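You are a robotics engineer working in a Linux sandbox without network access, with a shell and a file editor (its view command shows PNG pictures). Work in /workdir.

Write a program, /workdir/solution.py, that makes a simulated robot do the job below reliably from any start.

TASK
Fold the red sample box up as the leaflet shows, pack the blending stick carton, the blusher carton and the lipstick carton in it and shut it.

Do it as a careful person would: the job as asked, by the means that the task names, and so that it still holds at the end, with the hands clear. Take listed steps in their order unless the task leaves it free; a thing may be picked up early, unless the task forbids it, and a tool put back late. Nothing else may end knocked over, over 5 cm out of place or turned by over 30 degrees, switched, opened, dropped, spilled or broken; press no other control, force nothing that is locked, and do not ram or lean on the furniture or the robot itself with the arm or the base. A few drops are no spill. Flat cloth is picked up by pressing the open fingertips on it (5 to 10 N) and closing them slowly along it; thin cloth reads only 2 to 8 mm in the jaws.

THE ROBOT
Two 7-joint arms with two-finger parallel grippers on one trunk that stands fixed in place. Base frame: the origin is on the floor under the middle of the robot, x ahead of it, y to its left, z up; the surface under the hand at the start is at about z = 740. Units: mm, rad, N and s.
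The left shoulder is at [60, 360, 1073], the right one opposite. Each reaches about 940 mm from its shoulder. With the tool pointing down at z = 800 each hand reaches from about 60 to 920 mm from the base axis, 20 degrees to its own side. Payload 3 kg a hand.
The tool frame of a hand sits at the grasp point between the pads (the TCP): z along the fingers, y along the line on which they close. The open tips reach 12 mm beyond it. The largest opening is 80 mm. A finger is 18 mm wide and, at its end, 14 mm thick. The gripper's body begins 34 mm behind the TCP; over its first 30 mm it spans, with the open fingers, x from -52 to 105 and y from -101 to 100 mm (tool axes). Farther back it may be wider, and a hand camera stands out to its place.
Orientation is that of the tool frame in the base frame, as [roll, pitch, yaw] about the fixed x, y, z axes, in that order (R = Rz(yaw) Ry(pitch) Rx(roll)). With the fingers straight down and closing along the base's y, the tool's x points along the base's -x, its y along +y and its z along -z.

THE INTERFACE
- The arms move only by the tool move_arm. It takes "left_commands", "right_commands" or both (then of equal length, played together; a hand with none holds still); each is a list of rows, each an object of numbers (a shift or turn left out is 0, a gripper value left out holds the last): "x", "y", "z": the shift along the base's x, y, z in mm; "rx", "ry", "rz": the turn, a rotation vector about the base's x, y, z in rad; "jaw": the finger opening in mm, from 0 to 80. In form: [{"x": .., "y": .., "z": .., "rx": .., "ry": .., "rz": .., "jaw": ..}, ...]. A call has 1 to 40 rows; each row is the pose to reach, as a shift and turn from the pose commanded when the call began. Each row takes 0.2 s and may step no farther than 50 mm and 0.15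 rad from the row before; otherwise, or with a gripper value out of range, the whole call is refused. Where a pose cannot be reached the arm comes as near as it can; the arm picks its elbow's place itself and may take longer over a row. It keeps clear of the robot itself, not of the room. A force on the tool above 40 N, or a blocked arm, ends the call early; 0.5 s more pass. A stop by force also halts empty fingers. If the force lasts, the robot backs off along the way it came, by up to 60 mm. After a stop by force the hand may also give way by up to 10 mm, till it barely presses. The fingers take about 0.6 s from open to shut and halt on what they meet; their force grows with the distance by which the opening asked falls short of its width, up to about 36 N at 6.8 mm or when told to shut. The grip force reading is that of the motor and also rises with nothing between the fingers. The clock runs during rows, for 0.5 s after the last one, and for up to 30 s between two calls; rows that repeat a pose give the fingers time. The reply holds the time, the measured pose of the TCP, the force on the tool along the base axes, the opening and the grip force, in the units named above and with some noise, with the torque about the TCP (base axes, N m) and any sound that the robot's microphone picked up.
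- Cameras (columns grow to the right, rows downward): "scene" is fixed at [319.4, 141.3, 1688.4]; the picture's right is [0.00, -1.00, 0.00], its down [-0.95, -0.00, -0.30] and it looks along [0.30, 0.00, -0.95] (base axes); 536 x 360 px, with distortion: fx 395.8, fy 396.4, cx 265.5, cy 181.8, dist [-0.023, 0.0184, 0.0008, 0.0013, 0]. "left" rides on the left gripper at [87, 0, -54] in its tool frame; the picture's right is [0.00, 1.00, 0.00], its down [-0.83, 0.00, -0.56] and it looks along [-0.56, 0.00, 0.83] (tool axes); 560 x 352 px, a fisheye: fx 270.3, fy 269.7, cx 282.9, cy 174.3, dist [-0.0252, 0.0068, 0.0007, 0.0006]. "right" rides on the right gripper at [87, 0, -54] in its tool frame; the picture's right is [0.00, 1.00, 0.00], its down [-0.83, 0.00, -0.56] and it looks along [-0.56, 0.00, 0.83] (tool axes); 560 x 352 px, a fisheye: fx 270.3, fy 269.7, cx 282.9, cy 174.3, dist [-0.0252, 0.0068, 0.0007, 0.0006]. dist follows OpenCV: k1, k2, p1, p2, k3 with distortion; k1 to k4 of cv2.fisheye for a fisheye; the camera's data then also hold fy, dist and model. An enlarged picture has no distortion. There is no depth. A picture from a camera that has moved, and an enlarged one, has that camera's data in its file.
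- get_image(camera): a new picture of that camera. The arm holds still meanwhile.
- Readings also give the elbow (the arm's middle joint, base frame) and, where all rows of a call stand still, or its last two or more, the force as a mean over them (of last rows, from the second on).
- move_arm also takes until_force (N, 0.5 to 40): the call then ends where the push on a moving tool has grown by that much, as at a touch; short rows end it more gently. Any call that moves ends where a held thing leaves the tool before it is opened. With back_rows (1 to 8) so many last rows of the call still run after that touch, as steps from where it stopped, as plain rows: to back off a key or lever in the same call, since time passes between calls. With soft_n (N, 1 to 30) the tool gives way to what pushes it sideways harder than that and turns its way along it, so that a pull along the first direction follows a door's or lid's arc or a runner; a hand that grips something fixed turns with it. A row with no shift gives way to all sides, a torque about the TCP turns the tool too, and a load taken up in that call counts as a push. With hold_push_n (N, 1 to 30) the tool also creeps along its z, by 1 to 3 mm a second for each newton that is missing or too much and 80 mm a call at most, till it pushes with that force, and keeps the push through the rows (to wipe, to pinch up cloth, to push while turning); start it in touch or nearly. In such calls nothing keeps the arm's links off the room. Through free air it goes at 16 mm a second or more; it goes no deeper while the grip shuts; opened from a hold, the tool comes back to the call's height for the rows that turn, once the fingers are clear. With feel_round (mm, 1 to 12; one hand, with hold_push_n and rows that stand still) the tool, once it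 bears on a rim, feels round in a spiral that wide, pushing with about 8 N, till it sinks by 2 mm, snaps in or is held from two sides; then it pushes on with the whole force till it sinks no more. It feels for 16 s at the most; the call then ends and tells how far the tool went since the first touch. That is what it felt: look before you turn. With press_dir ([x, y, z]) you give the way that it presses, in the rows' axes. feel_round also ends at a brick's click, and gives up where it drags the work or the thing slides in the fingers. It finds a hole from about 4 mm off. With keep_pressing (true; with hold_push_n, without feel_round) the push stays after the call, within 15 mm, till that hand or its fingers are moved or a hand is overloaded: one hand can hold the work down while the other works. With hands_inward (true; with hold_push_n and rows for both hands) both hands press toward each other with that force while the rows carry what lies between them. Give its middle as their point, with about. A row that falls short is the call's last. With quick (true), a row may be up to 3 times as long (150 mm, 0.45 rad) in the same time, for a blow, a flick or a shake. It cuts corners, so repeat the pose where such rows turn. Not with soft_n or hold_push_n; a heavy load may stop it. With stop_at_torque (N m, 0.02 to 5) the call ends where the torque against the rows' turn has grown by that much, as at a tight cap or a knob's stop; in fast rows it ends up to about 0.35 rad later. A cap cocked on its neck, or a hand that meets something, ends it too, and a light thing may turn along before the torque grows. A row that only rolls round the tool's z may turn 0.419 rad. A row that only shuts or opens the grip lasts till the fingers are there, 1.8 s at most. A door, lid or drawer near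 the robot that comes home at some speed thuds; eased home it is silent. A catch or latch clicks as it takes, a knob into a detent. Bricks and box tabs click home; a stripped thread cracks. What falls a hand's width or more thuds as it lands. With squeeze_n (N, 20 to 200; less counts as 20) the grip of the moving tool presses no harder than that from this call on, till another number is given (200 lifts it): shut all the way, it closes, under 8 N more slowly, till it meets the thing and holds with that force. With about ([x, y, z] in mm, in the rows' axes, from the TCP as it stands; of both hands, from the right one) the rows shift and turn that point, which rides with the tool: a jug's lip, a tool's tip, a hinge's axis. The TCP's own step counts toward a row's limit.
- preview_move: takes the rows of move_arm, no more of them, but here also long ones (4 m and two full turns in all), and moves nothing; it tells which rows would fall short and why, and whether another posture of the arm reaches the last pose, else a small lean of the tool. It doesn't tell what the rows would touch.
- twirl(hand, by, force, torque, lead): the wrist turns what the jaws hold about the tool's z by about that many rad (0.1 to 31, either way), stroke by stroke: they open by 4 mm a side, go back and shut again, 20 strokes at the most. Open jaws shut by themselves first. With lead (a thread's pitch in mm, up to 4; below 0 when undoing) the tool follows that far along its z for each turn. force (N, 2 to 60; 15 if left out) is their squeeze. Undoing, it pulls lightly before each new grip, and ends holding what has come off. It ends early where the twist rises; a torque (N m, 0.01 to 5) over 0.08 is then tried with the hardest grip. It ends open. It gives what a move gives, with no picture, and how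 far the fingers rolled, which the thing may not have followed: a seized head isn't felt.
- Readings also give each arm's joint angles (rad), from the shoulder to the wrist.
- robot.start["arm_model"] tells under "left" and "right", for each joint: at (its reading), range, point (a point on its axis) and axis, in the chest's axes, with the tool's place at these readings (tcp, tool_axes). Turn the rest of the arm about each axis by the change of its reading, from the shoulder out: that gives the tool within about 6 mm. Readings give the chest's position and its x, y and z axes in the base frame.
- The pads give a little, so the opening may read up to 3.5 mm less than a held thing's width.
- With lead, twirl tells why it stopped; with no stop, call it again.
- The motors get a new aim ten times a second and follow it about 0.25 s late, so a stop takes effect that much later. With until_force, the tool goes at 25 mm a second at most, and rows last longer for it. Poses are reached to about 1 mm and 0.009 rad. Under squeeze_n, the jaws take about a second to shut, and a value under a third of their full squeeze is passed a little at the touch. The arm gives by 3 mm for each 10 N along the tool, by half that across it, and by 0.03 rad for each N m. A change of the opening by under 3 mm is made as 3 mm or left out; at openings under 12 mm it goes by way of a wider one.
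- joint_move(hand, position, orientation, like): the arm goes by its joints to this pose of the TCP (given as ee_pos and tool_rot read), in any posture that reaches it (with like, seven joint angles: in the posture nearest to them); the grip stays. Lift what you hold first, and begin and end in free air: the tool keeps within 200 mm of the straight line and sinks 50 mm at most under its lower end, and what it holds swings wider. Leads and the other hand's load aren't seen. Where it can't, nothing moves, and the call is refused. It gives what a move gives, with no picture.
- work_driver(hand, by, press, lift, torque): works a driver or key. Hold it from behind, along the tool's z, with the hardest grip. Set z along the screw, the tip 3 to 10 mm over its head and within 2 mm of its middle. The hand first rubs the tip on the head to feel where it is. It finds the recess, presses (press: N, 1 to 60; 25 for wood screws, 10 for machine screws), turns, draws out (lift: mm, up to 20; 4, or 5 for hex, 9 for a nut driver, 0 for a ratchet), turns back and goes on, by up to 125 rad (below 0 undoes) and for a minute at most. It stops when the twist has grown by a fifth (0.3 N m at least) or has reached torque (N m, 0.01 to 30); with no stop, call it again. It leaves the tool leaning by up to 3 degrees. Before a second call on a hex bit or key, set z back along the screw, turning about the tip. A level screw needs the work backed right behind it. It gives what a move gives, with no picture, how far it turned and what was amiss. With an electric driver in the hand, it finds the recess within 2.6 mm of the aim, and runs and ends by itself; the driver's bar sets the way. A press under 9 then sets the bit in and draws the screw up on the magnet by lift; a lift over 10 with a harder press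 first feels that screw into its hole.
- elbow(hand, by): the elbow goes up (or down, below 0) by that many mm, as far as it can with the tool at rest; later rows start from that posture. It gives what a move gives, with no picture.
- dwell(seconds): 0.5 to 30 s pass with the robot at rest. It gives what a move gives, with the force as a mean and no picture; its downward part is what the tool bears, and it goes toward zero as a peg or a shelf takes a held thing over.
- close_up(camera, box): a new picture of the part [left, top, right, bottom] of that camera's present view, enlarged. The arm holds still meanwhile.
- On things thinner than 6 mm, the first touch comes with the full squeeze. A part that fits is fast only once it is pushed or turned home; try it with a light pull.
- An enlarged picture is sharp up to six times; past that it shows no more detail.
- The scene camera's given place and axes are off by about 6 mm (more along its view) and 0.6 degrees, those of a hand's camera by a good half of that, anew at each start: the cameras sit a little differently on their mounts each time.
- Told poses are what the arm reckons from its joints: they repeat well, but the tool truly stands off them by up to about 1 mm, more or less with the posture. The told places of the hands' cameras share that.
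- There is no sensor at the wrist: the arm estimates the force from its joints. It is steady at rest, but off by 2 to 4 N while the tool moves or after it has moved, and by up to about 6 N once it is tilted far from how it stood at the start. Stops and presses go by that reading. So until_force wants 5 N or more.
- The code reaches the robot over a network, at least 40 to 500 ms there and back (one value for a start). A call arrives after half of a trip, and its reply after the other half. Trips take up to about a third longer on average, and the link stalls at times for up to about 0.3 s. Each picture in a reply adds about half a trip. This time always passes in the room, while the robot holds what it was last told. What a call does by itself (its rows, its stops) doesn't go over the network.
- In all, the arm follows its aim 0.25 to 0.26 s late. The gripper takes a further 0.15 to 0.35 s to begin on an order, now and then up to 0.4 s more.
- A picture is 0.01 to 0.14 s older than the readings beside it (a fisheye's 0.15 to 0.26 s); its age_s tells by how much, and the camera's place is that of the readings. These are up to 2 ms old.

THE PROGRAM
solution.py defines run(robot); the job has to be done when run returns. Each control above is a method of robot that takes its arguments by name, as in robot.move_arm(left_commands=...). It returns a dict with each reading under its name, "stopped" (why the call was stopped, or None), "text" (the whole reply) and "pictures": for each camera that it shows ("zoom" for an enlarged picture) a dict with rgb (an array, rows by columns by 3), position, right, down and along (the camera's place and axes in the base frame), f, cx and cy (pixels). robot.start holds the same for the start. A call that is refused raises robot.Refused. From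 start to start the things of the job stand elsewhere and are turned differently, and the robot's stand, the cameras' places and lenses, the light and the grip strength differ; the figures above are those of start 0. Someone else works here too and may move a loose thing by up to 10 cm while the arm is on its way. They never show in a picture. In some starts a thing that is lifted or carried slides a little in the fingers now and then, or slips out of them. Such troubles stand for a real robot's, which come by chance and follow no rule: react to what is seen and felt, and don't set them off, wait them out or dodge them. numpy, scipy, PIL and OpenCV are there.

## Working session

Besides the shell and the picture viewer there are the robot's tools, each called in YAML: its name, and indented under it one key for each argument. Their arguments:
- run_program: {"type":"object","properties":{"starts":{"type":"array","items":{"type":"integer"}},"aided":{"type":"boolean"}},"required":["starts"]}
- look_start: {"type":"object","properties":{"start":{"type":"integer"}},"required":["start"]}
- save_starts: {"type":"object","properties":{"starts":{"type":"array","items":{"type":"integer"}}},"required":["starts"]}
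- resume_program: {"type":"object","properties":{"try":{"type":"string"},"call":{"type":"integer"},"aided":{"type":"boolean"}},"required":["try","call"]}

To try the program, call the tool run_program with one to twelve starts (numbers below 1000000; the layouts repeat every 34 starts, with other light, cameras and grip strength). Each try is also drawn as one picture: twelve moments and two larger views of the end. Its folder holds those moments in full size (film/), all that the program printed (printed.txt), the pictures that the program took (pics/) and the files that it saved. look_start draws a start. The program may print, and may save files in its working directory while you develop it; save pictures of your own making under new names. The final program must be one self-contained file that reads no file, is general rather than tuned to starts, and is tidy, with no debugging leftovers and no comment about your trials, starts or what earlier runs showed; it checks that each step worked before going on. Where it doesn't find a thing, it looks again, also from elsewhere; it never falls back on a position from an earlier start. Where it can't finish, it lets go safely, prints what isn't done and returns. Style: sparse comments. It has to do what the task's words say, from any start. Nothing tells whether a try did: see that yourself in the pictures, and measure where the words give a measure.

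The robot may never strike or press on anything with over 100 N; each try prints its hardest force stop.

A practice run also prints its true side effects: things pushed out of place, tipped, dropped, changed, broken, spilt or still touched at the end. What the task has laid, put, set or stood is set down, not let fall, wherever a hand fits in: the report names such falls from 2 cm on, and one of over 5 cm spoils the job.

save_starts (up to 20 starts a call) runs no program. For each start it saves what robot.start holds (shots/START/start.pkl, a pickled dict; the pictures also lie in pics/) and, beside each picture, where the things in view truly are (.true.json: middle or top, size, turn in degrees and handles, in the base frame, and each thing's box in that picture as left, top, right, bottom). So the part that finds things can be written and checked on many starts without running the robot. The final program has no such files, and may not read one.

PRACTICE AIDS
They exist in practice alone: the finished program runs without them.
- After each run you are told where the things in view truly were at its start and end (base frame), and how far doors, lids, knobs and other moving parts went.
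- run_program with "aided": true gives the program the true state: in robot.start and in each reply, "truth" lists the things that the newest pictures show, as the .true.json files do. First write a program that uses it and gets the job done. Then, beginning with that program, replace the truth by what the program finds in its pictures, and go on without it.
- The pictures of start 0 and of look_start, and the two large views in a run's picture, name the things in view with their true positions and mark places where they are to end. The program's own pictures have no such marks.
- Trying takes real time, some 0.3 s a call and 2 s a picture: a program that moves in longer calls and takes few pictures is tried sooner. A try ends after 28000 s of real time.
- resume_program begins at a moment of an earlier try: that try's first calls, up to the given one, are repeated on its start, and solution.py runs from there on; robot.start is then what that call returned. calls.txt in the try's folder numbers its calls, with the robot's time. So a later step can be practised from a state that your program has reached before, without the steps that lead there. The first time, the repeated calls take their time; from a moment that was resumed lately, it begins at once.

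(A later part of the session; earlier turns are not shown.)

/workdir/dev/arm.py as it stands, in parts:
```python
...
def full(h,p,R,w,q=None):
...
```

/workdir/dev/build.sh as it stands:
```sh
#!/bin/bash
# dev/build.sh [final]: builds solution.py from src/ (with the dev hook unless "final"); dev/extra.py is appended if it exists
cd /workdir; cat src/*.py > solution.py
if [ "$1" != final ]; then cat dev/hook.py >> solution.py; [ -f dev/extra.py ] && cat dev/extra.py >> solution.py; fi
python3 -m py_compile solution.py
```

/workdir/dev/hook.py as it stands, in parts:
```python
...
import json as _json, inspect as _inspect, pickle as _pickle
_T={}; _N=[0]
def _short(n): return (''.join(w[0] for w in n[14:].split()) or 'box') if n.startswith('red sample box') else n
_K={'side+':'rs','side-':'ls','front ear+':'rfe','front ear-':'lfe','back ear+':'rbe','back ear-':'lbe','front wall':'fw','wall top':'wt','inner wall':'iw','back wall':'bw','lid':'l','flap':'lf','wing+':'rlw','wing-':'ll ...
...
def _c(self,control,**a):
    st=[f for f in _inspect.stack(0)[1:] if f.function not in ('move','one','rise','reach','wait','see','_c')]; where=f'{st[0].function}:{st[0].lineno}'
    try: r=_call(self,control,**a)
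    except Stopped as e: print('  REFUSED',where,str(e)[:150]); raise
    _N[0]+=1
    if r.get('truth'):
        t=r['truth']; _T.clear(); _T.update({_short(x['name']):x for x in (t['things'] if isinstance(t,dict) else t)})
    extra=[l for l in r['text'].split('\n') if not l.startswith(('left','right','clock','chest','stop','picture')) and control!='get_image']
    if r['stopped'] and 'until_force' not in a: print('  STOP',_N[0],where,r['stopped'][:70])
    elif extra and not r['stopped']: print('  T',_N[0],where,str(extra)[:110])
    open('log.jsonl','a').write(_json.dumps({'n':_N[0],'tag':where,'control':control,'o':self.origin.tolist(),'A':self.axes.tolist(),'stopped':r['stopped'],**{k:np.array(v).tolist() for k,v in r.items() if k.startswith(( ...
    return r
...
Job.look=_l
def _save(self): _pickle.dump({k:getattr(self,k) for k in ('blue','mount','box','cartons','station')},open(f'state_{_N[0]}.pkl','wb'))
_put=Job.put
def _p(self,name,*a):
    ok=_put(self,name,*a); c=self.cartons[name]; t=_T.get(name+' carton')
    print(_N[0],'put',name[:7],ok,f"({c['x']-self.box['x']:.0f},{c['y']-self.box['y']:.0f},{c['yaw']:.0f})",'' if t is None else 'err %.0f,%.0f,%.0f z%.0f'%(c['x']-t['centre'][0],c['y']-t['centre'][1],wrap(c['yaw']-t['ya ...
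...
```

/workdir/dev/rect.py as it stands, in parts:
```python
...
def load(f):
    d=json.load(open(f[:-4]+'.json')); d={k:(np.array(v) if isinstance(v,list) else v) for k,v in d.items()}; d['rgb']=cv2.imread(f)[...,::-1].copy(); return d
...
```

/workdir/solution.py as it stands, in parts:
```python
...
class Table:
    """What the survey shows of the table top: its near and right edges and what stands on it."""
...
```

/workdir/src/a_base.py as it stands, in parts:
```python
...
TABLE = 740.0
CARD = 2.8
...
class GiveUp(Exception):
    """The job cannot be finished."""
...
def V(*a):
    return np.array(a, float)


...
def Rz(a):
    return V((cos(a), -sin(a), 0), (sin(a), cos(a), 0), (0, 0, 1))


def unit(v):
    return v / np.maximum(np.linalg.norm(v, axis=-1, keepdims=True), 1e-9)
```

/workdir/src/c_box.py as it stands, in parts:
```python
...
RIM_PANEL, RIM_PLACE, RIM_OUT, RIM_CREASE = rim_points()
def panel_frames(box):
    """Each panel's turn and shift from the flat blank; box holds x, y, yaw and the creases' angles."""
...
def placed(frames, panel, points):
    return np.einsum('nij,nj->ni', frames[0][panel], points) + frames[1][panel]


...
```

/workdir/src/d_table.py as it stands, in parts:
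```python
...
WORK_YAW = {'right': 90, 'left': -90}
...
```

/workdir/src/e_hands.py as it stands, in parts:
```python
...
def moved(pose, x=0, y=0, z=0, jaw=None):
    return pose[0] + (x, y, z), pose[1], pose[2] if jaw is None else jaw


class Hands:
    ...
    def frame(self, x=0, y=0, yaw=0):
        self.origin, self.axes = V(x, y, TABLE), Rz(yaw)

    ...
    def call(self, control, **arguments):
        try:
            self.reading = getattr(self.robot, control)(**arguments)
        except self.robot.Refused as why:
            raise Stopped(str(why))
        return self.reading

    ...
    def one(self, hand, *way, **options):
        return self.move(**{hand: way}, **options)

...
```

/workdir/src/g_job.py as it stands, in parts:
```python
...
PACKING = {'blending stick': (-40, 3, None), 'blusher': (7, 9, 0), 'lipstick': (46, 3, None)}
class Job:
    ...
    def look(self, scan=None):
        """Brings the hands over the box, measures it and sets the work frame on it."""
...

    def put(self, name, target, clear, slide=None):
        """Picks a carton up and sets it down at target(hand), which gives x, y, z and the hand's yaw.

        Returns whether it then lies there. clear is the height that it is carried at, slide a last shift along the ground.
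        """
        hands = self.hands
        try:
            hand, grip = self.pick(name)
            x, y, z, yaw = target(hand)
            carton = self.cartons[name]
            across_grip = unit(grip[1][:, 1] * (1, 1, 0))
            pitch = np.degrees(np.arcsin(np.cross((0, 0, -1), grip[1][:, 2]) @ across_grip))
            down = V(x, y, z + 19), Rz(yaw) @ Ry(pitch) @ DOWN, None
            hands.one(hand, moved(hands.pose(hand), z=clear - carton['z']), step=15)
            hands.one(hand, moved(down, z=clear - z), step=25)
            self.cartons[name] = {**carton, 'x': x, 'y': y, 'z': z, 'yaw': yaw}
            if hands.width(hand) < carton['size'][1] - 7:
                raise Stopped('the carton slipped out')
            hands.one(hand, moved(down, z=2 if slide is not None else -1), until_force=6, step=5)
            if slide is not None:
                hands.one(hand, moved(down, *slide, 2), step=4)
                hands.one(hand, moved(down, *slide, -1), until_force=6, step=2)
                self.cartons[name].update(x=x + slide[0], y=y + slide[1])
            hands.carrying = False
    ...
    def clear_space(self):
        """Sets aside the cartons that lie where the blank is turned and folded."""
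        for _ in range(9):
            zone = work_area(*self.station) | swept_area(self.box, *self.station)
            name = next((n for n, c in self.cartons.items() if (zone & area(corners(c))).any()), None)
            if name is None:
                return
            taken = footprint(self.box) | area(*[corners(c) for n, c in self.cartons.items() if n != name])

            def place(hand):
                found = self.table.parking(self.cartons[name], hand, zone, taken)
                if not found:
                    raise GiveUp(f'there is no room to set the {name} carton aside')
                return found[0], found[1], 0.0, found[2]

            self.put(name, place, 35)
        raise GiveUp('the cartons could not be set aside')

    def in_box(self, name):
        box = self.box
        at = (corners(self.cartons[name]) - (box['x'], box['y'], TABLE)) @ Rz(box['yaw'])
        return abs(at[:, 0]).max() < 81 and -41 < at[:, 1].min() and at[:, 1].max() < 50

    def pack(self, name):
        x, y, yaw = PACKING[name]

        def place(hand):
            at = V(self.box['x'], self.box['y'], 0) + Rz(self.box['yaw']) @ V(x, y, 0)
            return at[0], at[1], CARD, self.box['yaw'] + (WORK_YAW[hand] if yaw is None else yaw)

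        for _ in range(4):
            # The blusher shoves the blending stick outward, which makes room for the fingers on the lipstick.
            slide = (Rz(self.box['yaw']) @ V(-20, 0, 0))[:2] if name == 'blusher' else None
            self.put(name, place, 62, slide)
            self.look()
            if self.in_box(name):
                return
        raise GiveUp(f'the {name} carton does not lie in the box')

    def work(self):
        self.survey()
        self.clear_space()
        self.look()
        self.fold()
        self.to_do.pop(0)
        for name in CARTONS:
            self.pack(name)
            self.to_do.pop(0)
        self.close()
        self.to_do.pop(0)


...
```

```bash
cd /workdir && python3 - <<'EOF'
import re
p='src/e_hands.py'; s=open(p).read()
s=s.replace("""            self.reading = getattr(self.robot, control)(**arguments)
""","""            self.reading = {**self.reading, **getattr(self.robot, control)(**arguments)}
""")
open(p,'w').write(s)
p='src/g_job.py'; s=open(p).read()
s=s.replace("self.put(name, place, 62, slide)","self.put(name, place, 165, slide)")
s=s.replace("""            hands.one(hand, moved(down, z=clear - z), step=25)
""","""            hands.one(hand, moved(down, z=clear - z), moved(down, z=min(clear - z, 55)), step=25)
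""")
open(p,'w').write(s)
p='dev/hook.py'; s=open(p).read()
s=s.replace("_T={}; _N=[0]","_T={}; _N=[0]\ndef _pr(*a): print(*a,file=open('hook.txt','a'))")
s=s.replace(" print("," _pr(").replace("def _pr(*a): _pr(","def _pr(*a): print(")
s=s.replace("""def _save(self): _pickle.dump({k:getattr(self,k) for k in ('blue','mount','box','cartons','station')},open(f'state_{_N[0]}.pkl','wb'))""",
"""def _save(self):
    import os
    _pickle.dump({k:getattr(self,k) for k in ('blue','mount','box','cartons','station')},open(f'state_{_N[0]}.pkl','wb'))
    if not os.path.exists('table.pkl'): _pickle.dump(self.table.__dict__,open('table.pkl','wb'))""")
s=s.replace("if r.get('truth'):","if r.get('truth') and control in ('get_image',):")
open(p,'w').write(s)
EOF
cat > dev/resume.py <<'EOF'
#!/usr/bin/env python3
# dev/resume.py RUN N "statements using job": builds solution.py that goes on from state_N (resume at call N-2)
import sys,pickle,base64,zlib,os,subprocess,numpy as np
run,n,body=sys.argv[1],int(sys.argv[2]),sys.argv[3]
st=pickle.load(open(f'runs/{run}/state_{n}.pkl','rb'))
tp=f'runs/{run}/table.pkl'
tb=pickle.load(open(tp,'rb')) if os.path.exists(tp) else dict(near=430,right=-400,room=np.full((280,447),200.),obstacles=np.zeros((280,447),bool),top=np.ones((280,447),bool))
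tb['room']=tb['room'].astype(np.float32)
blob=base64.b64encode(zlib.compress(pickle.dumps((st,tb)))).decode()
open('dev/extra.py','w').write(f'''
def _work(job):
    import base64,zlib
    st,tb=_pickle.loads(zlib.decompress(base64.b64decode("{blob}")))
    job.__dict__.update(st); job.table=Table.__new__(Table); job.table.__dict__.update(tb); _N[0]={n-2}
    hands=job.hands; hands.frame(job.box['x'],job.box['y'],job.box['yaw'])
'''+''.join('    '+l+'\n' for l in body.split('\n'))+'Job.work=_work\n')
subprocess.run(['dev/build.sh']); print('resume at call',n-2)
EOF
chmod +x dev/resume.py; dev/resume.py 051_start30 394 "for name in CARTONS: job.pack(name)
job.close()"
```

```text
resume at call 392
```

resume_program:
  try: "051_start30"
  call: 392
  aided: true

```text
start 30: the program ran to its end; ended at 854 s after 116 calls; force stops 0; side effects: none; picture: runs/052_start30/film.png
truly, at the start (base frame, mm): red sample box middle [597.0, -58.0, 741.0], turned -93.0 degrees; blending stick carton middle [604.0, 255.0, 750.0], turned -19.0 degrees; red sample box inside top [599.0, -58.0, 743.0], turned -93.0 degrees; blusher carton middle [673.0, -306.0, 749.0], turned -168.0 degrees; lipstick carton middle [579.0, -345.0, 751.0], turned 42.0 degrees; red sample box left front ear middle [523.0, 59.0, 741.0], turned to -0.0 degrees (shut 90.0, open 0.0); red sample box left side middle [603.0, 55.0, 741.0], turned to 0.0 degrees (shut 90.0, open 0.0); gold applicator head middle [607.0, 344.0, 762.0], turned -78.0 degrees; red sample box right front ear middle [511.0, -167.0, 741.0], turned to -0.0 degrees (shut 90.0, open 0.0); red sample box left back ear middle [680.0, 51.0, 741.0], turned to 0.0 degrees (shut 90.0, open 0.0); red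 sample box right side middle [592.0, -171.0, 741.0], turned to 0.0 degrees (shut 90.0, open 0.0); gold applicator head middle [688.0, 347.0, 762.0], turned -96.0 degrees; gold applicator head middle [605.0, 408.0, 762.0], turned -91.0 degrees; red sample box front wall middle [519.0, -54.0, 741.0], turned to -0.0 degrees (shut 90.0, open 0.0); red sample box wall top middle [494.0, -53.0, 741.0], turned to -0.0 degrees (shut 90.0, open 0.0); red sample box left lid wing middle [756.0, 36.0, 741.0], turned to 0.0 degrees (shut 90.0, open 0.0)
truly, at the end (base frame, mm): red sample box middle [538.0, -82.0, 741.0], turned -4.0 degrees; blending stick carton middle [482.0, -75.0, 753.0], turned -94.0 degrees; red sample box inside top [538.0, -80.0, 743.0], turned -4.0 degrees; blusher carton middle [525.0, -72.0, 752.0], turned 177.0 degrees; lipstick carton middle [583.0, -81.0, 754.0], turned 85.0 degrees; red sample box wall top middle [534.0, -135.0, 785.0], turned to 81.1 degrees (shut 90.0, open 0.0); red sample box right lid wing middle [632.0, 31.0, 817.0], turned to 94.1 degrees (shut 90.0, open 0.0); red sample box right side middle [630.0, -89.0, 763.0], turned to 88.5 degrees (shut 90.0, open 0.0); red sample box right back ear middle [609.0, -33.0, 764.0], turned to 88.7 degrees (shut 90.0, open 0.0); red sample box inner wall middle [534.0, -132.0, 764.0], turned to 97.8 degrees (shut 90.0, open 0.0); red sample box front wall middle [534.0, -139.0, 763.0], turned to 89.4 degrees (shut 90.0, open 0.0); red sample box lid middle [547.0, 45.0, 804.0], turned to 0.7 degrees (shut 90.0, open 0.0); red sample box lid flap middle [550.0, 81.0, 855.0], turned to 58.7 degrees (shut 90.0, open 0.0); red sample box back wall middle [543.0, -9.0, 756.0], turned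 to 40.9 degrees (shut 90.0, open 0.0); red sample box left back ear middle [474.0, -24.0, 763.0], turned to 89.3 degrees (shut 90.0, open 0.0); red sample box left lid wing middle [461.0, 43.0, 817.0], turned to 93.6 degrees (shut 90.0, open 0.0)
truly, parts that move: red sample box left front ear turns from 90 (shut) to 0 (open) degrees: -0 at the start, -34.3 to 158.1 on the way, 89.5 at the end; red sample box left side turns from 90 (shut) to 0 (open) degrees: 0 at the start, 0 to 148.1 on the way, 88.6 at the end; red sample box right front ear turns from 90 (shut) to 0 (open) degrees: -0 at the start, -27.9 to 155.5 on the way, 89.8 at the end; red sample box left back ear turns from 90 (shut) to 0 (open) degrees: 0 at the start, -34.3 to 157.8 on the way, 89.3 at the end; red sample box right side turns from 90 (shut) to 0 (open) degrees: 0 at the start, 0 to 146.4 on the way, 88.5 at the end; red sample box front wall turns from 90 (shut) to 0 (open) degrees: -0 at the start, -0.1 to 90.9 on the way, 89.4 at the end; red sample box wall top turns from 90 (shut) to 0 (open) degrees: -0 at the start, -0 to 98.4 on the way, 81.1 at the end; red sample box left lid wing turns from 90 (shut) to 0 (open) degrees: 0 at the start, 0 to 157.8 on the way, 93.6 at the end
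Not done: fold the box, pack the blending stick carton, pack the blusher carton, pack the lipstick carton, shut the box (the lipstick carton could not be gripped).
```

```bash
cd /workdir; cat $(ls -d runs/* | tail -1)/hook.txt
```

```text
408 put blendin True (-40,2,267) err -0,-4,0 z3
413 pack q0.99 (3,-3,357)
431 put blusher True (-13,10,357) err -2,1,0 z3
436 pack q0.99 (3,-4,357)
452 put lipstic True (45,9,447) err -0,6,-0 z3
457 pack q0.99 (3,-4,357)
```

```bash
cd /workdir && ls -la --time-style=full-iso runs/051_start30/calls.txt runs/051_start30/solution.py runs/051_start30/state_56.pkl runs/051_start30/state_394.pkl runs/052_start30/calls.txt runs/052_start30/state_413.pkl | cut -c30-; ls runs/052_start30/pics | grep png | head -30; cat dev/mont.py | head -20
```

```text
2 1970-01-01 00:00:00.000000000 +0000 runs/051_start30/calls.txt
4 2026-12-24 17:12:23.745393093 +0000 runs/051_start30/solution.py
9 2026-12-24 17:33:07.767899108 +0000 runs/051_start30/state_394.pkl
9 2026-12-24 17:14:09.243987327 +0000 runs/051_start30/state_56.pkl
3 1970-01-01 00:00:00.000000000 +0000 runs/052_start30/calls.txt
3 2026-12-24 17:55:22.327929795 +0000 runs/052_start30/state_413.pkl
445_left.png
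458_left.png
462_right.png
463_left.png
467_right.png
482_right.png
486_right.png
487_left.png
491_right.png
504_right.png
508_right.png
509_left.png
513_right.png
520_right.png
527_right.png
534_right.png
542_right.png
549_right.png
556_right.png
import sys,cv2,numpy as np,os
def mont(files,cols,out,scale=1.0):
    ims=[]
    for f in files:
        im=cv2.imread(f); im=cv2.resize(im,None,fx=scale,fy=scale,interpolation=cv2.INTER_CUBIC if scale>1 else cv2.INTER_AREA); cv2.putText(im,os.path.basename(f)[:-4],(3,14),0,0.45,(0,255,255),1); ims.append(im)
    h=max(i.shape[0] for i in ims); w=max(i.shape[1] for i in ims); rows=-(-len(ims)//cols)
    W=np.zeros((rows*h,cols*w,3),np.uint8)
    for k,i in enumerate(ims): W[k//cols*h:k//cols*h+i.shape[0],k%cols*w:k%cols*w+i.shape[1]]=i
    cv2.imwrite(out,W)
if __name__=='__main__': mont(sys.argv[3:],int(sys.argv[1]),'/workdir/pics/m.png',float(sys.argv[2]))
```

```bash
cd /workdir && ls runs/052_start30/pics | wc -l; python3 dev/mont.py 2 1.1 runs/052_start30/pics/{508_right,509_left,504_right,513_right}.png; tail -22 runs/052_start30/calls.txt | head -12
```

```text
38
487 830.2 s move_arm
488 831.3 s dwell
489 831.3 s get_image
490 832.8 s move_arm
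491 834.6 s move_arm
492 835.9 s move_arm
493 836.7 s move_arm
494 837.9 s move_arm
495 838.9 s dwell
496 839.0 s get_image
497 840.5 s move_arm
498 842.2 s move_arm
```

View /workdir/pics/m.png

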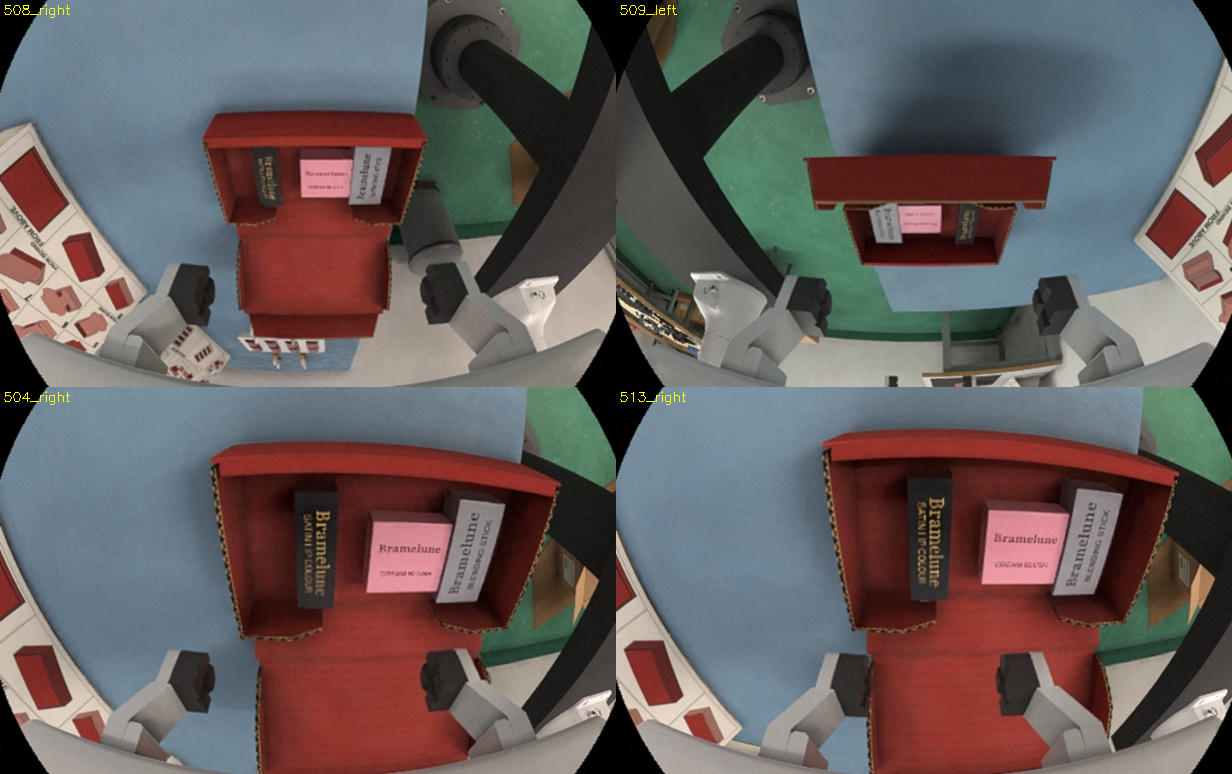

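```bash
cd /workdir && python3 - <<'EOF'
p='src/g_job.py'; s=open(p).read()
old=s[s.index("    def in_box(self, name):"):s.index("    def work(self):")]
new='''    def in_box_frame(self, carton):
        return V(carton['x'] - self.box['x'], carton['y'] - self.box['y'], 0) @ Rz(self.box['yaw'])

    def in_box(self, name):
        x, y, _ = self.in_box_frame(self.cartons[name])
        return abs(x) < 75 and abs(y) < 35

    def pack(self, name):
        x, y, yaw = PACKING[name]

        def place(hand):
            at = V(self.box['x'], self.box['y'], 0) + Rz(self.box['yaw']) @ V(x, y, 0)
            return at[0], at[1], CARD, self.box['yaw'] + (WORK_YAW[hand] if yaw is None else yaw)

        for _ in range(5):
            # The blusher shoves the blending stick outward, which makes room for the fingers on the lipstick.
            slide = (Rz(self.box['yaw']) @ V(-20, 0, 0))[:2] if name == 'blusher' else None
            set_down = self.put(name, place, slide)
            self.look()
            if set_down and self.in_box(name):
                return
        raise GiveUp(f'the {name} carton does not lie in the box')

'''
s=s.replace(old,new)
s=s.replace("def put(self, name, target, clear, slide=None):","def put(self, name, target, slide=None):")
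s=s.replace("Returns whether it then lies there. clear is the height that it is carried at, slide a last shift along the ground.","Returns whether it then lies there. slide is a last shift along the ground.")
s=s.replace("self.put(name, place, 35)","self.put(name, place)")
s=s.replace("""            across_grip = unit(""","""            clear = self.carry_height(carton)
            across_grip = unit(""")
s=s.replace("""    def put(self, name""","""    def carry_height(self, carton):
        \"\"\"As low as the box allows: over its walls, or from behind it over its lid.\"\"\"
        heights = placed(panel_frames(self.box), RIM_PANEL, RIM_PLACE)[:, 2] - TABLE
        return 70 if heights.max() > 50 and self.in_box_frame(carton)[1] < 20 else max(38, heights.max() + 22)

    def put(self, name""")
open(p,'w').write(s)
EOF
rm dev/extra.py; dev/build.sh
```

```text
(no output)
```

run_program:
  starts: [0,5,23,13]
  aided: true

```text
start 0: the program ran to its end; ended at 1184 s after 611 calls; force stops 1, the hardest at 45 N; side effects: none; picture: runs/053_start0/film.png
truly, at the start (base frame, mm): red sample box middle [551.0, 97.0, 741.0], turned 48.0 degrees; blending stick carton middle [624.0, 407.0, 750.0], turned -147.0 degrees; red sample box inside top [549.0, 98.0, 743.0], turned 48.0 degrees; blusher carton middle [452.0, -130.0, 749.0], turned 31.0 degrees; lipstick carton middle [661.0, -158.0, 751.0], turned -175.0 degrees; red sample box right lid wing middle [506.0, 276.0, 741.0], turned to 0.0 degrees (shut 90.0, open 0.0); red sample box left front ear middle [534.0, -41.0, 741.0], turned to -0.0 degrees (shut 90.0, open 0.0); red sample box right back ear middle [570.0, 233.0, 741.0], turned to 0.0 degrees (shut 90.0, open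 0.0); red sample box left side middle [474.0, 13.0, 741.0], turned to 0.0 degrees (shut 90.0, open 0.0); red sample box lid middle [439.0, 199.0, 741.0], turned to -0.0 degrees (shut 90.0, open 0.0); red sample box lid flap middle [388.0, 245.0, 741.0], turned to 0.0 degrees (shut 90.0, open 0.0); red sample box right side middle [627.0, 180.0, 741.0], turned to 0.0 degrees (shut 90.0, open 0.0); red sample box back wall middle [493.0, 150.0, 741.0], turned to -0.0 degrees (shut 90.0, open 0.0); gold applicator head middle [557.0, 494.0, 762.0], turned -78.0 degrees; red sample box inner wall middle [645.0, 11.0, 741.0], turned to -0.0 degrees (shut 90.0, open 0.0); red sample box wall top middle [627.0, 27.0, 741.0], turned to -0.0 degrees (shut 90.0, open 0.0)
truly, at the end (base frame, mm): red sample box middle [497.0, -36.0, 741.0], turned -8.0 degrees; blending stick carton middle [440.0, -36.0, 753.0], turned 81.0 degrees; red sample box inside top [497.0, -34.0, 743.0], turned -8.0 degrees; blusher carton middle [481.0, -56.0, 752.0], turned -8.0 degrees; lipstick carton middle [540.0, -49.0, 754.0], turned -98.0 degrees; red sample box lid flap middle [505.0, 20.0, 892.0], turned to -4.0 degrees (shut 90.0, open 0.0); red sample box wall top middle [489.0, -89.0, 785.0], turned to 82.5 degrees (shut 90.0, open 0.0); red sample box lid middle [507.0, 35.0, 825.0], turned to 52.2 degrees (shut 90.0, open 0.0); red sample box front wall middle [488.0, -92.0, 763.0], turned to 89.3 degrees (shut 90.0, open 0.0); red sample box inner wall middle [489.0, -85.0, 764.0], turned to 96.4 degrees (shut 90.0, open 0.0); red sample box left lid wing middle [419.0, 32.0, 824.0], turned to 92.4 degrees (shut 90.0, open 0.0); red sample box right lid wing middle [590.0, 7.0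, 824.0], turned to 92.9 degrees (shut 90.0, open 0.0); red sample box left side middle [406.0, -23.0, 763.0], turned to 89.0 degrees (shut 90.0, open 0.0); red sample box right side middle [588.0, -49.0, 763.0], turned to 89.0 degrees (shut 90.0, open 0.0); red sample box back wall middle [507.0, 33.0, 758.0], turned to 51.1 degrees (shut 90.0, open 0.0); red sample box left back ear middle [438.0, 27.0, 763.0], turned to 88.5 degrees (shut 90.0, open 0.0)
truly, parts that move: red sample box right lid wing turns from 90 (shut) to 0 (open) degrees: 0 at the start, 0 to 159.8 on the way, 92.9 at the end; red sample box left front ear turns from 90 (shut) to 0 (open) degrees: -0 at the start, -33.1 to 156.9 on the way, 89.5 at the end; red sample box right back ear turns from 90 (shut) to 0 (open) degrees: 0 at the start, -32.3 to 155 on the way, 88.4 at the end; red sample box left side turns from 90 (shut) to 0 (open) degrees: 0 at the start, -0.1 to 147.8 on the way, 89 at the end; red sample box lid turns from 90 (shut) to 0 (open) degrees: -0 at the start, -1.4 to 90.6 on the way, 52.2 at the end; red sample box lid flap turns from 90 (shut) to 0 (open) degrees: 0 at the start, -42.2 to 137.9 on the way, -4 at the end; red sample box right side turns from 90 (shut) to 0 (open) degrees: 0 at the start, 0 to 147.6 on the way, 89 at the end; red sample box back wall turns from 90 (shut) to 0 (open) degrees: -0 at the start, -1.9 to 90.7 on the way, 51.1 at the end
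Not done: shut the box (the back wall and lid would not stay in place).

start 5: the program ran to its end; ended at 985 s after 524 calls; force stops 0; side effects: none; picture: runs/053_start5/film.png
truly, at the start (base frame, mm): red sample box middle [621.0, 69.0, 741.0], turned -149.0 degrees; blending stick carton middle [596.0, 351.0, 750.0], turned 177.0 degrees; red sample box inside top [622.0, 68.0, 743.0], turned -149.0 degrees; blusher carton middle [444.0, -51.0, 749.0], turned -142.0 degrees; lipstick carton middle [496.0, -175.0, 751.0], turned -148.0 degrees; red sample box right back ear middle [564.0, -55.0, 741.0], turned to 0.0 degrees (shut 90.0, open 0.0); red sample box right lid wing middle [612.0, -115.0, 741.0], turned to 0.0 degrees (shut 90.0, open 0.0); red sample box right side middle [524.0, 11.0, 741.0], turned to 0.0 degrees (shut 90.0, open 0.0); red sample box back wall middle [661.0, 2.0, 741.0], turned to -0.0 degrees (shut 90.0, open 0.0); red sample box lid middle [699.0, -61.0, 741.0], turned to -0.0 degrees (shut 90.0, open 0.0); red sample box inner wall middle [556.0, 179.0, 741.0], turned to 0.0 degrees (shut 90.0, open 0.0); red sample box right front ear middle [483.0, 80.0, 741.0], turned to -0.0 degrees (shut 90.0, open 0.0); red sample box wall top middle [568.0, 158.0, 741.0], turned to -0.0 degrees (shut 90.0, open 0.0); red sample box front wall middle [581.0, 136.0, 741.0], turned to -0.0 degrees (shut 90.0, open 0.0); red sample box lid flap middle [734.0, -120.0, 741.0], turned to 0.0 degrees (shut 90.0, open 0.0); red sample box left front ear middle [677.0, 196.0, 741.0], turned to -0.0 degrees (shut 90.0, open 0.0)
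truly, at the end (base frame, mm): red sample box inside top [483.0, -68.0, 743.0], turned -1.0 degrees; red sample box wall top middle [482.0, -124.0, 785.0], turned to 81.7 degrees (shut 90.0, open 0.0); red sample box lid flap middle [482.0, -115.0, 767.0], turned to 86.5 degrees (shut 90.0, open 0.0); red sample box front wall middle [482.0, -127.0, 763.0], turned to 89.4 degrees (shut 90.0, open 0.0); red sample box inner wall middle [482.0, -120.0, 764.0], turned to 97.2 degrees (shut 90.0, open 0.0); red sample box lid middle [483.0, -63.0, 784.0], turned to 92.9 degrees (shut 90.0, open 0.0); red sample box left side middle [391.0, -68.0, 763.0], turned to 89.4 degrees (shut 90.0, open 0.0); red sample box right side middle [575.0, -72.0, 763.0], turned to 89.4 degrees (shut 90.0, open 0.0); red sample box back wall middle [484.0, -12.0, 763.0], turned to 87.0 degrees (shut 90.0, open 0.0); gold applicator head middle [557.0, 494.0, 762.0], turned -78.0 degrees
truly, parts that move: red sample box right back ear turns from 90 (shut) to 0 (open) degrees: 0 at the start, -27.9 to 155.4 on the way, 89.3 at the end; red sample box right lid wing turns from 90 (shut) to 0 (open) degrees: 0 at the start, 0 to 160.5 on the way, 95.2 at the end; red sample box right side turns from 90 (shut) to 0 (open) degrees: 0 at the start, 0 to 146.4 on the way, 89.4 at the end; red sample box back wall turns from 90 (shut) to 0 (open) degrees: -0 at the start, -2.4 to 90.7 on the way, 87 at the end; red sample box lid turns from 90 (shut) to 0 (open) degrees: -0 at the start, -1.3 to 92.9 on the way, 92.9 at the end; red sample box inner wall turns from 90 (shut) to 0 (open) degrees: 0 at the start, 0 to 108.5 on the way, 97.2 at the end; red sample box right front ear turns from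 90 (shut) to 0 (open) degrees: -0 at the start, -27.9 to 157.5 on the way, 89.5 at the end; red sample box wall top turns from 90 (shut) to 0 (open) degrees: -0 at the start, -0 to 97.8 on the way, 81.7 at the end

start 23: the program ran to its end; ended at 1385 s after 689 calls; force stops 0; side effects: none; picture: runs/053_start23/film.png
truly, at the start (base frame, mm): red sample box middle [665.0, 64.0, 741.0], turned 105.0 degrees; blending stick carton middle [639.0, 273.0, 750.0], turned -24.0 degrees; red sample box inside top [663.0, 63.0, 743.0], turned 105.0 degrees; blusher carton middle [596.0, -298.0, 749.0], turned -131.0 degrees; lipstick carton middle [867.0, -182.0, 751.0], turned 155.0 degrees; red sample box right back ear middle [560.0, 152.0, 741.0], turned to 0.0 degrees (shut 90.0, open 0.0); red sample box right lid wing middle [489.0, 122.0, 741.0], turned to 0.0 degrees (shut 90.0, open 0.0); red sample box right side middle [635.0, 173.0, 741.0], turned to 0.0 degrees (shut 90.0, open 0.0); red sample box back wall middle [589.0, 43.0, 741.0], turned to -0.0 degrees (shut 90.0, open 0.0); red sample box lid middle [519.0, 23.0, 741.0], turned to -0.0 degrees (shut 90.0, open 0.0); red sample box right front ear middle [712.0, 194.0, 741.0], turned to -0.0 degrees (shut 90.0, open 0.0); gold applicator head middle [657.0, 344.0, 762.0], turned -78.0 degrees; red sample box lid flap middle [453.0, 5.0, 741.0], turned to -0.0 degrees (shut 90.0, open 0.0); red sample box front wall middle [740.0, 84.0, 741.0], turned to -0.0 degrees (shut 90.0, open 0.0); gold applicator head middle [655.0, 409.0, 762.0], turned -91.0 degrees; red sample box wall top middle [764.0, 91.0, 741.0], turned to -0.0 degrees (shut 90.0, open 0.0)
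truly, at the end (base frame, mm): red sample box inside top [585.0, -83.0, 743.0], turned -2.0 degrees; red sample box wall top middle [583.0, -138.0, 785.0], turned to 81.5 degrees (shut 90.0, open 0.0); red sample box lid flap middle [583.0, -130.0, 766.0], turned to 85.9 degrees (shut 90.0, open 0.0); red sample box front wall middle [582.0, -141.0, 763.0], turned to 89.4 degrees (shut 90.0, open 0.0); red sample box inner wall middle [583.0, -134.0, 764.0], turned to 97.5 degrees (shut 90.0, open 0.0); red sample box lid middle [585.0, -78.0, 784.0], turned to 93.6 degrees (shut 90.0, open 0.0); red sample box left side middle [493.0, -81.0, 763.0], turned to 89.4 degrees (shut 90.0, open 0.0); red sample box right side middle [676.0, -88.0, 763.0], turned to 89.4 degrees (shut 90.0, open 0.0); red sample box back wall middle [587.0, -27.0, 763.0], turned to 87.1 degrees (shut 90.0, open 0.0); gold applicator head middle [657.0, 344.0, 762.0], turned -78.0 degrees; gold applicator head middle [738.0, 347.0, 762.0], turned -96.0 degrees; gold applicator head middle [655.0, 409.0, 762.0], turned -91.0 degrees; gold applicator head middle [742.0, 409.0, 762.0], turned -100.0 degrees; red cap middle [615.0, 504.0, 752.0], turned 0.0 degrees
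truly, parts that move: red sample box right back ear turns from 90 (shut) to 0 (open) degrees: 0 at the start, -26.7 to 156.1 on the way, 89.3 at the end; red sample box right lid wing turns from 90 (shut) to 0 (open) degrees: 0 at the start, 0 to 159.6 on the way, 94.7 at the end; red sample box right side turns from 90 (shut) to 0 (open) degrees: 0 at the start, 0 to 145.6 on the way, 89.4 at the end; red sample box back wall turns from 90 (shut) to 0 (open) degrees: -0 at the start, -1.9 to 90.6 on the way, 87.1 at the end; red sample box lid turns from 90 (shut) to 0 (open) degrees: -0 at the start, -0.8 to 93.6 on the way, 93.6 at the end; red sample box right front ear turns from 90 (shut) to 0 (open) degrees: -0 at the start, -26.7 to 156.3 on the way, 89.5 at the end; red sample box lid flap turns from 90 (shut) to 0 (open) degrees: -0 at the start, -0.1 to 110.6 on the way, 85.9 at the end; red sample box front wall turns from 90 (shut) to 0 (open) degrees: -0 at the start, -0 to 91 on the way, 89.4 at the end

start 13: the program ran to its end; ended at 738 s after 417 calls; force stops 0; side effects: none; picture: runs/053_start13/film.png
truly, at the start (base frame, mm): red sample box middle [695.0, -40.0, 741.0], turned 56.0 degrees; blending stick carton middle [689.0, 195.0, 750.0], turned -35.0 degrees; red sample box inside top [693.0, -39.0, 743.0], turned 56.0 degrees; blusher carton middle [760.0, -243.0, 749.0], turned -130.0 degrees; lipstick carton middle [639.0, -346.0, 751.0], turned -36.0 degrees; gold applicator head middle [657.0, 294.0, 762.0], turned -78.0 degrees; red sample box right lid wing middle [625.0, 131.0, 741.0], turned to 0.0 degrees (shut 90.0, open 0.0); gold applicator head middle [655.0, 359.0, 762.0], turned -91.0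 degrees; red sample box lid flap middle [513.0, 84.0, 741.0], turned to 0.0 degrees (shut 90.0, open 0.0); gold applicator head middle [738.0, 297.0, 762.0], turned -96.0 degrees; red sample box right back ear middle [694.0, 97.0, 741.0], turned to 0.0 degrees (shut 90.0, open 0.0); red sample box lid middle [570.0, 45.0, 741.0], turned to -0.0 degrees (shut 90.0, open 0.0); gold applicator head middle [742.0, 359.0, 762.0], turned -100.0 degrees; red sample box left front ear middle [698.0, -178.0, 741.0], turned to -0.0 degrees (shut 90.0, open 0.0); red sample box back wall middle [630.0, 4.0, 741.0], turned to -0.0 degrees (shut 90.0, open 0.0); red sample box left side middle [631.0, -133.0, 741.0], turned to 0.0 degrees (shut 90.0, open 0.0)
truly, at the end (base frame, mm): red sample box middle [583.0, -133.0, 741.0], turned -3.0 degrees; blending stick carton middle [689.0, 195.0, 750.0], turned -35.0 degrees; red sample box inside top [583.0, -131.0, 743.0], turned -3.0 degrees; blusher carton middle [788.0, -279.0, 749.0], turned 180.0 degrees; lipstick carton middle [663.0, -371.0, 751.0], turned 90.0 degrees; red sample box inner wall middle [580.0, -193.0, 787.0], turned to 59.9 degrees (shut 90.0, open 0.0); red sample box wall top middle [578.0, -214.0, 779.0], turned to 54.9 degrees (shut 90.0, open 0.0); red sample box front wall middle [579.0, -202.0, 759.0], turned to 51.9 degrees (shut 90.0, open 0.0); red sample box right front ear middle [646.0, -190.0, 765.0], turned to 87.9 degrees (shut 90.0, open 0.0); red sample box left front ear middle [514.0, -183.0, 765.0], turned to 87.9 degrees (shut 90.0, open 0.0); red sample box lid flap middle [595.0, 84.0, 751.0], turned to 31.8 degrees (shut 90.0, open 0.0); red sample box left lid wing middle [506.0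, 26.0, 757.0], turned to 93.7 degrees (shut 90.0, open 0.0); red sample box right lid wing middle [677.0, 16.0, 757.0], turned to 94.5 degrees (shut 90.0, open 0.0); red sample box lid middle [592.0, 19.0, 742.0], turned to 0.1 degrees (shut 90.0, open 0.0); red sample box right side middle [676.0, -138.0, 763.0], turned to 86.3 degrees (shut 90.0, open 0.0); red sample box left side middle [490.0, -127.0, 763.0], turned to 86.3 degrees (shut 90.0, open 0.0)
truly, parts that move: red sample box right lid wing turns from 90 (shut) to 0 (open) degrees: 0 at the start, 0 to 159.3 on the way, 94.5 at the end; red sample box lid flap turns from 90 (shut) to 0 (open) degrees: 0 at the start, 0 to 60.1 on the way, 31.8 at the end; red sample box right back ear turns from 90 (shut) to 0 (open) degrees: 0 at the start, -27.6 to 153.6 on the way, 86.6 at the end; red sample box lid turns from 90 (shut) to 0 (open) degrees: -0 at the start, -2 to 4.9 on the way, 0.1 at the end; red sample box left front ear turns from 90 (shut) to 0 (open) degrees: -0 at the start, -27.1 to 157.5 on the way, 87.9 at the end; red sample box back wall turns from 90 (shut) to 0 (open) degrees: -0 at the start, -1.7 to 5 on the way, 0 at the end; red sample box left side turns from 90 (shut) to 0 (open) degrees: 0 at the start, -0.1 to 145.7 on the way, 86.3 at the end; red sample box left back ear turns from 90 (shut) to 0 (open) degrees: 0 at the start, -27.1 to 158.5 on the way, 89.4 at the end
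Not done: fold the box, pack the blending stick carton, pack the blusher carton, pack the lipstick carton, shut the box (the flap would not stay in place).
```

```bash
cd /workdir; for d in runs/053*; do echo == $d; ls -l --time-style=+%T $d/state_* | awk '{print $6}' | sort | sed -n '1p;$p' | xargs; cut -c1-130 $d/hook.txt | grep -v "held thing"; done
```

```text
== runs/053_start0
18:03:45 18:31:42
34 put blusher True (194,-195,-0) err -1,-0,-2 z0
51 put lipstic True (158,-294,0) err 0,-1,0 z0
56 work q0.99 (69,161,47) ERR-1.5,-0.7,-0.6 t0
69 square q0.99 (29,27,45)
82 square q1.00 (11,-4,5)
95 square q1.00 (4,-1,1) ERR-1.7,-1.1,0.2 t0
115 side_up q0.97 (2,0,3) ERR-1.8,-0.5,-0.3 t0 rs=31/9 rfe=-20/0
133 side_up q0.96 (1,1,3) rs=88/87
146 square q0.97 (1,-0,1)
166 side_up q0.88 (4,1,0) ls=56 lfe=-20/0
184 side_up q0.95 (6,0,-0) ls=89/87
201 front_ear_in q0.98 (5,2,-1) rfe=91/89
218 front_ear_in q0.99 (4,4,-1) lfe=91/90
233 start_front_wall q0.99 (4,5,-0) fw=22/20
250 front_wall_up q0.97 (4,6,-0) ERR-1.6,-0.4,-0.1 t0 fw=53/50
270 crease_wall_top q0.99 (4,5,-0) ERR-1.5,-0.6,-0.1 t0 fw=43/42 wt=32/32
292 roll_inner_wall q0.99 (5,6,-0) fw=88/90
  T 296 back_ear_in:810 ['heard: click, click']
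308 back_ear_in q1.00 (5,6,-0) ERR-1.4,-0.2,-0.3 t0 rbe=91
324 back_ear_in q1.00 (5,6,-0) lbe=93
343 wing_in q0.99 (-1,5,-2) rlw=97/95
362 wing_in q0.99 (5,3,-1) llw=97/94
381 start_flap q0.99 (4,3,-1) lf=31/25
398 flap_in q0.99 (3,2,-2) lf=63/58
412 start_back_wall q0.97 (2,1,-3) bw=18
428 back_wall_up q0.99 (2,1,-3) bw=43
444 put blendin True (-40,3,-93) err -1,-4,-1 z3
449 pack q0.98 (2,1,-3)
467 put blusher True (-13,9,-3) err -1,-1,0 z3
472 pack q0.99 (2,1,-3)
488 put lipstic True (45,9,87) err -1,8,-0 z3
493 pack q0.99 (2,1,-3)
508 crease_lid q0.98 (2,1,-3) bw=50 l=34/33
540 shut_lid q1.00 (18,57,-8) bw=40/39 l=29/30 lf=87/73
564 shut_lid q0.65 (13,32,-9) ERR-1.5,0.4,-0.5 t0 bw=23 l=78/38 lf=87/77
  STOP 580 shut_lid:928 stopped in row 5 (right hand): the force on the tool passed its limit 
586 shut_lid q0.98 (16,33,-9) bw=51 l=44/42 lf=87/68
610 shut_lid q0.99 (15,29,-8) wt=76/82 bw=51 l=55/52 lf=87/-4
== runs/053_start13
18:03:46 18:22:27
35 put blusher True (95,-239,-0) err 1,1,-0 z0
52 put lipstic True (-33,-329,90) err -1,3,0 z0
57 work q0.99 (112,86,56) ERR-0.4,1.4,-0.3 t0
70 square q0.99 (28,14,56)
83 square q1.00 (26,-7,17)
96 square q1.00 (7,-3,3)
116 side_up q0.92 (6,-1,4) rs=88/86 rfe=-20/-12 rbe=-20/-12
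129 square q0.93 (4,-0,2) rfe=-20/-12
149 side_up q0.85 (6,1,1) ls=56 rfe=-19/-12 lfe=-20/0
167 side_up q0.88 (9,1,0) ls=86/86 rfe=-19/-12 lfe=-20/-11
180 square q0.89 (3,0,0) rfe=-18/-12 lfe=-19/-11
197 front_ear_in q0.91 (1,2,-1) rfe=92/90 lfe=-19/-11
214 front_ear_in q0.93 (-1,2,-0) lfe=91/90
229 start_front_wall q0.93 (-3,3,-0) fw=23/21
246 front_wall_up q0.92 (-2,3,-0) ERR-1.2,1.3,-0.0 t0 fw=53/50
266 crease_wall_top q0.93 (-2,4,-0) ERR-1.1,1.6,-0.0 t0 fw=45/44 wt=30/31
289 roll_inner_wall q0.94 (-1,5,-0) ERR-0.5,1.8,-0.4 t0 fw=87/90 wt=80/70 iw=99/108
305 back_ear_in q0.95 (-1,5,-0) ERR-0.0,1.7,-0.3 t0 rbe=89 wt=79/71 iw=99/106
321 back_ear_in q0.99 (-0,5,-0) ERR-0.5,1.8,-0.4 t0 lbe=93 wt=79/71
340 wing_in q0.61 (-9,2,-3) fw=87/52 wt=79/55 iw=99/62 rlw=96/95
359 wing_in q0.74 (0,-9,-0) ERR-0.1,-7.8,-0.5 t0 fw=87/52 wt=79/55 iw=99/62 llw=97/94
378 start_flap q0.69 (1,-9,-1) ERR0.2,-5.7,-0.4 t0 fw=87/52 wt=79/55 iw=99/61 lf=-2/23
397 start_flap q0.70 (0,-11,-2) ERR-0.2,-6.0,-0.4 t0 fw=87/52 wt=79/55 iw=99/60 lf=9/29
416 start_flap q0.74 (-0,-14,-3) ERR-0.7,-6.2,-0.4 t0 fw=87/52 wt=79/55 iw=99/60 lf=14/32
== runs/053_start23
18:03:54 18:34:42
35 put blendin True (-82,281,0) err 3,1,0 z0
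52 put blusher True (16,-368,0) err -1,0,0 z0
57 work q0.99 (82,143,-255)
70 square q0.99 (27,34,-256)
83 square q0.99 (21,9,-297)
96 square q1.00 (26,-4,-333)
109 square q1.00 (18,-4,-351)
122 square q1.00 (12,-2,-356)
135 square q1.00 (6,-1,-358)
155 side_up q0.95 (5,0,-357) rs=5 rfe=-20/0
168 square q0.95 (2,-0,-359) rfe=-20/0
188 side_up q0.91 (1,1,-358) rs=87/86 rfe=-20/-11 rbe=-20/-11
208 side_up q0.86 (3,1,-359) ls=2 rfe=-20/-11 lfe=-20/0
228 side_up q0.86 (5,2,-360) ls=2 rfe=-20/-11 lfe=-20/0
248 side_up q0.87 (7,2,-361) ls=2 rfe=-20/-11 lfe=-20/0
261 square q0.88 (2,1,-360) rfe=-20/-11 lfe=-20/0
281 side_up q0.89 (5,2,-361) ls=2 rfe=-20/-11 lfe=-20/0
301 side_up q0.91 (7,3,-362) ls=92/90 rfe=-20/-11
314 square q0.92 (3,1,-361) rfe=-20/-11
331 front_ear_in q0.96 (2,3,-362) rfe=90/90
348 front_ear_in q0.97 (3,3,-361) lfe=91/91
363 start_front_wall q0.96 (3,3,-361) fw=16/15
380 front_wall_up q0.95 (4,3,-361) fw=53/50
400 crease_wall_top q0.97 (4,2,-361) fw=43/43 wt=30/30
423 roll_inner_wall q0.97 (4,3,-361) fw=88/89
  T 427 back_ear_in:810 ['heard: click, click']
439 back_ear_in q0.98 (5,3,-361) rbe=92
455 back_ear_in q0.97 (5,4,-361) lbe=94
474 wing_in q0.98 (-1,2,-363) rlw=97/95
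487 square q0.98 (-0,1,-362)
506 wing_in q0.98 (7,-1,-360) llw=99/96
519 square q0.98 (3,0,-360)
538 start_flap q0.97 (3,-1,-361) lf=30/25
555 flap_in q0.97 (2,-2,-362) lf=61/57
569 start_back_wall q0.96 (2,-2,-363) bw=18
585 back_wall_up q0.97 (2,-3,-363) bw=43
601 put blendin True (-39,5,-453) err 1,-1,-1 z3
606 pack q0.98 (2,-2,-363)
624 put blusher True (-13,8,-362) err -1,-0,-0 z3
629 pack q0.97 (2,-2,-363)
645 put lipstic True (45,6,-273) err -0,7,-1 z3
650 pack q0.98 (2,-2,-363) wt=75/81
665 crease_lid q0.98 (2,-2,-363) wt=75/81 bw=50 l=35/33
689 shut_lid q0.99 (2,-5,-363) wt=74/82 bw=90 l=87/94
== runs/053_start5
18:03:46 18:26:51
34 put blusher True (178,-267,0) err 1,-1,2 z0
51 put lipstic True (98,-302,1) err 2,-1,1 z0
56 work q1.00 (140,134,211)
69 square q0.99 (5,43,211)
82 square q0.98 (-8,33,253)
95 square q0.99 (-21,13,297)
108 square q0.99 (-22,-1,334)
121 square q1.00 (-1,0,358)
141 side_up q0.94 (-3,2,360) ERR-1.5,-0.6,-0.4 t0 rs=87/86 rfe=-20/-12 rbe=-19/-12
161 side_up q0.91 (-1,4,359) ls=87/87 rfe=-19/-12 lfe=-19/-12
178 front_ear_in q0.96 (-2,5,358) rfe=91/90
195 front_ear_in q0.98 (-2,6,359) ERR-1.4,0.2,0.1 t0 lfe=91/90
210 start_front_wall q0.98 (-3,7,360) fw=21/20
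227 front_wall_up q0.97 (-2,7,360) fw=52/50
247 crease_wall_top q0.99 (-2,7,360) fw=45/44 wt=32/31
271 roll_inner_wall q0.98 (-3,8,360) fw=86/90
  T 275 back_ear_in:810 ['heard: click, click']
287 back_ear_in q0.98 (-4,8,360) rbe=90
303 back_ear_in q0.99 (-4,8,360) lbe=92
322 wing_in q0.99 (-10,6,359) rlw=97/95
335 square q0.99 (-2,1,359)
354 wing_in q0.99 (4,0,361) llw=97/95
373 start_flap q0.99 (3,-0,360) lf=29/25
390 flap_in q0.99 (2,-1,360) lf=63/59
404 start_back_wall q0.97 (1,-4,359) wt=75/82 bw=17
420 back_wall_up q0.99 (1,-3,359) wt=75/82 bw=43
436 put blendin True (-40,3,269) err -0,-3,0 z3
441 pack q0.98 (1,-3,359) wt=74/82
459 put blusher True (-12,8,359) err 2,-1,0 z3
464 pack q0.99 (1,-3,359) wt=73/82
480 put lipstic True (46,8,448) err -1,7,-1 z3
485 pack q0.98 (1,-3,359) wt=73/82
500 crease_lid q0.98 (1,-3,359) wt=73/82 bw=50 l=33/33
524 shut_lid q0.99 (2,-5,359) wt=72/82 bw=87 l=88/93
```

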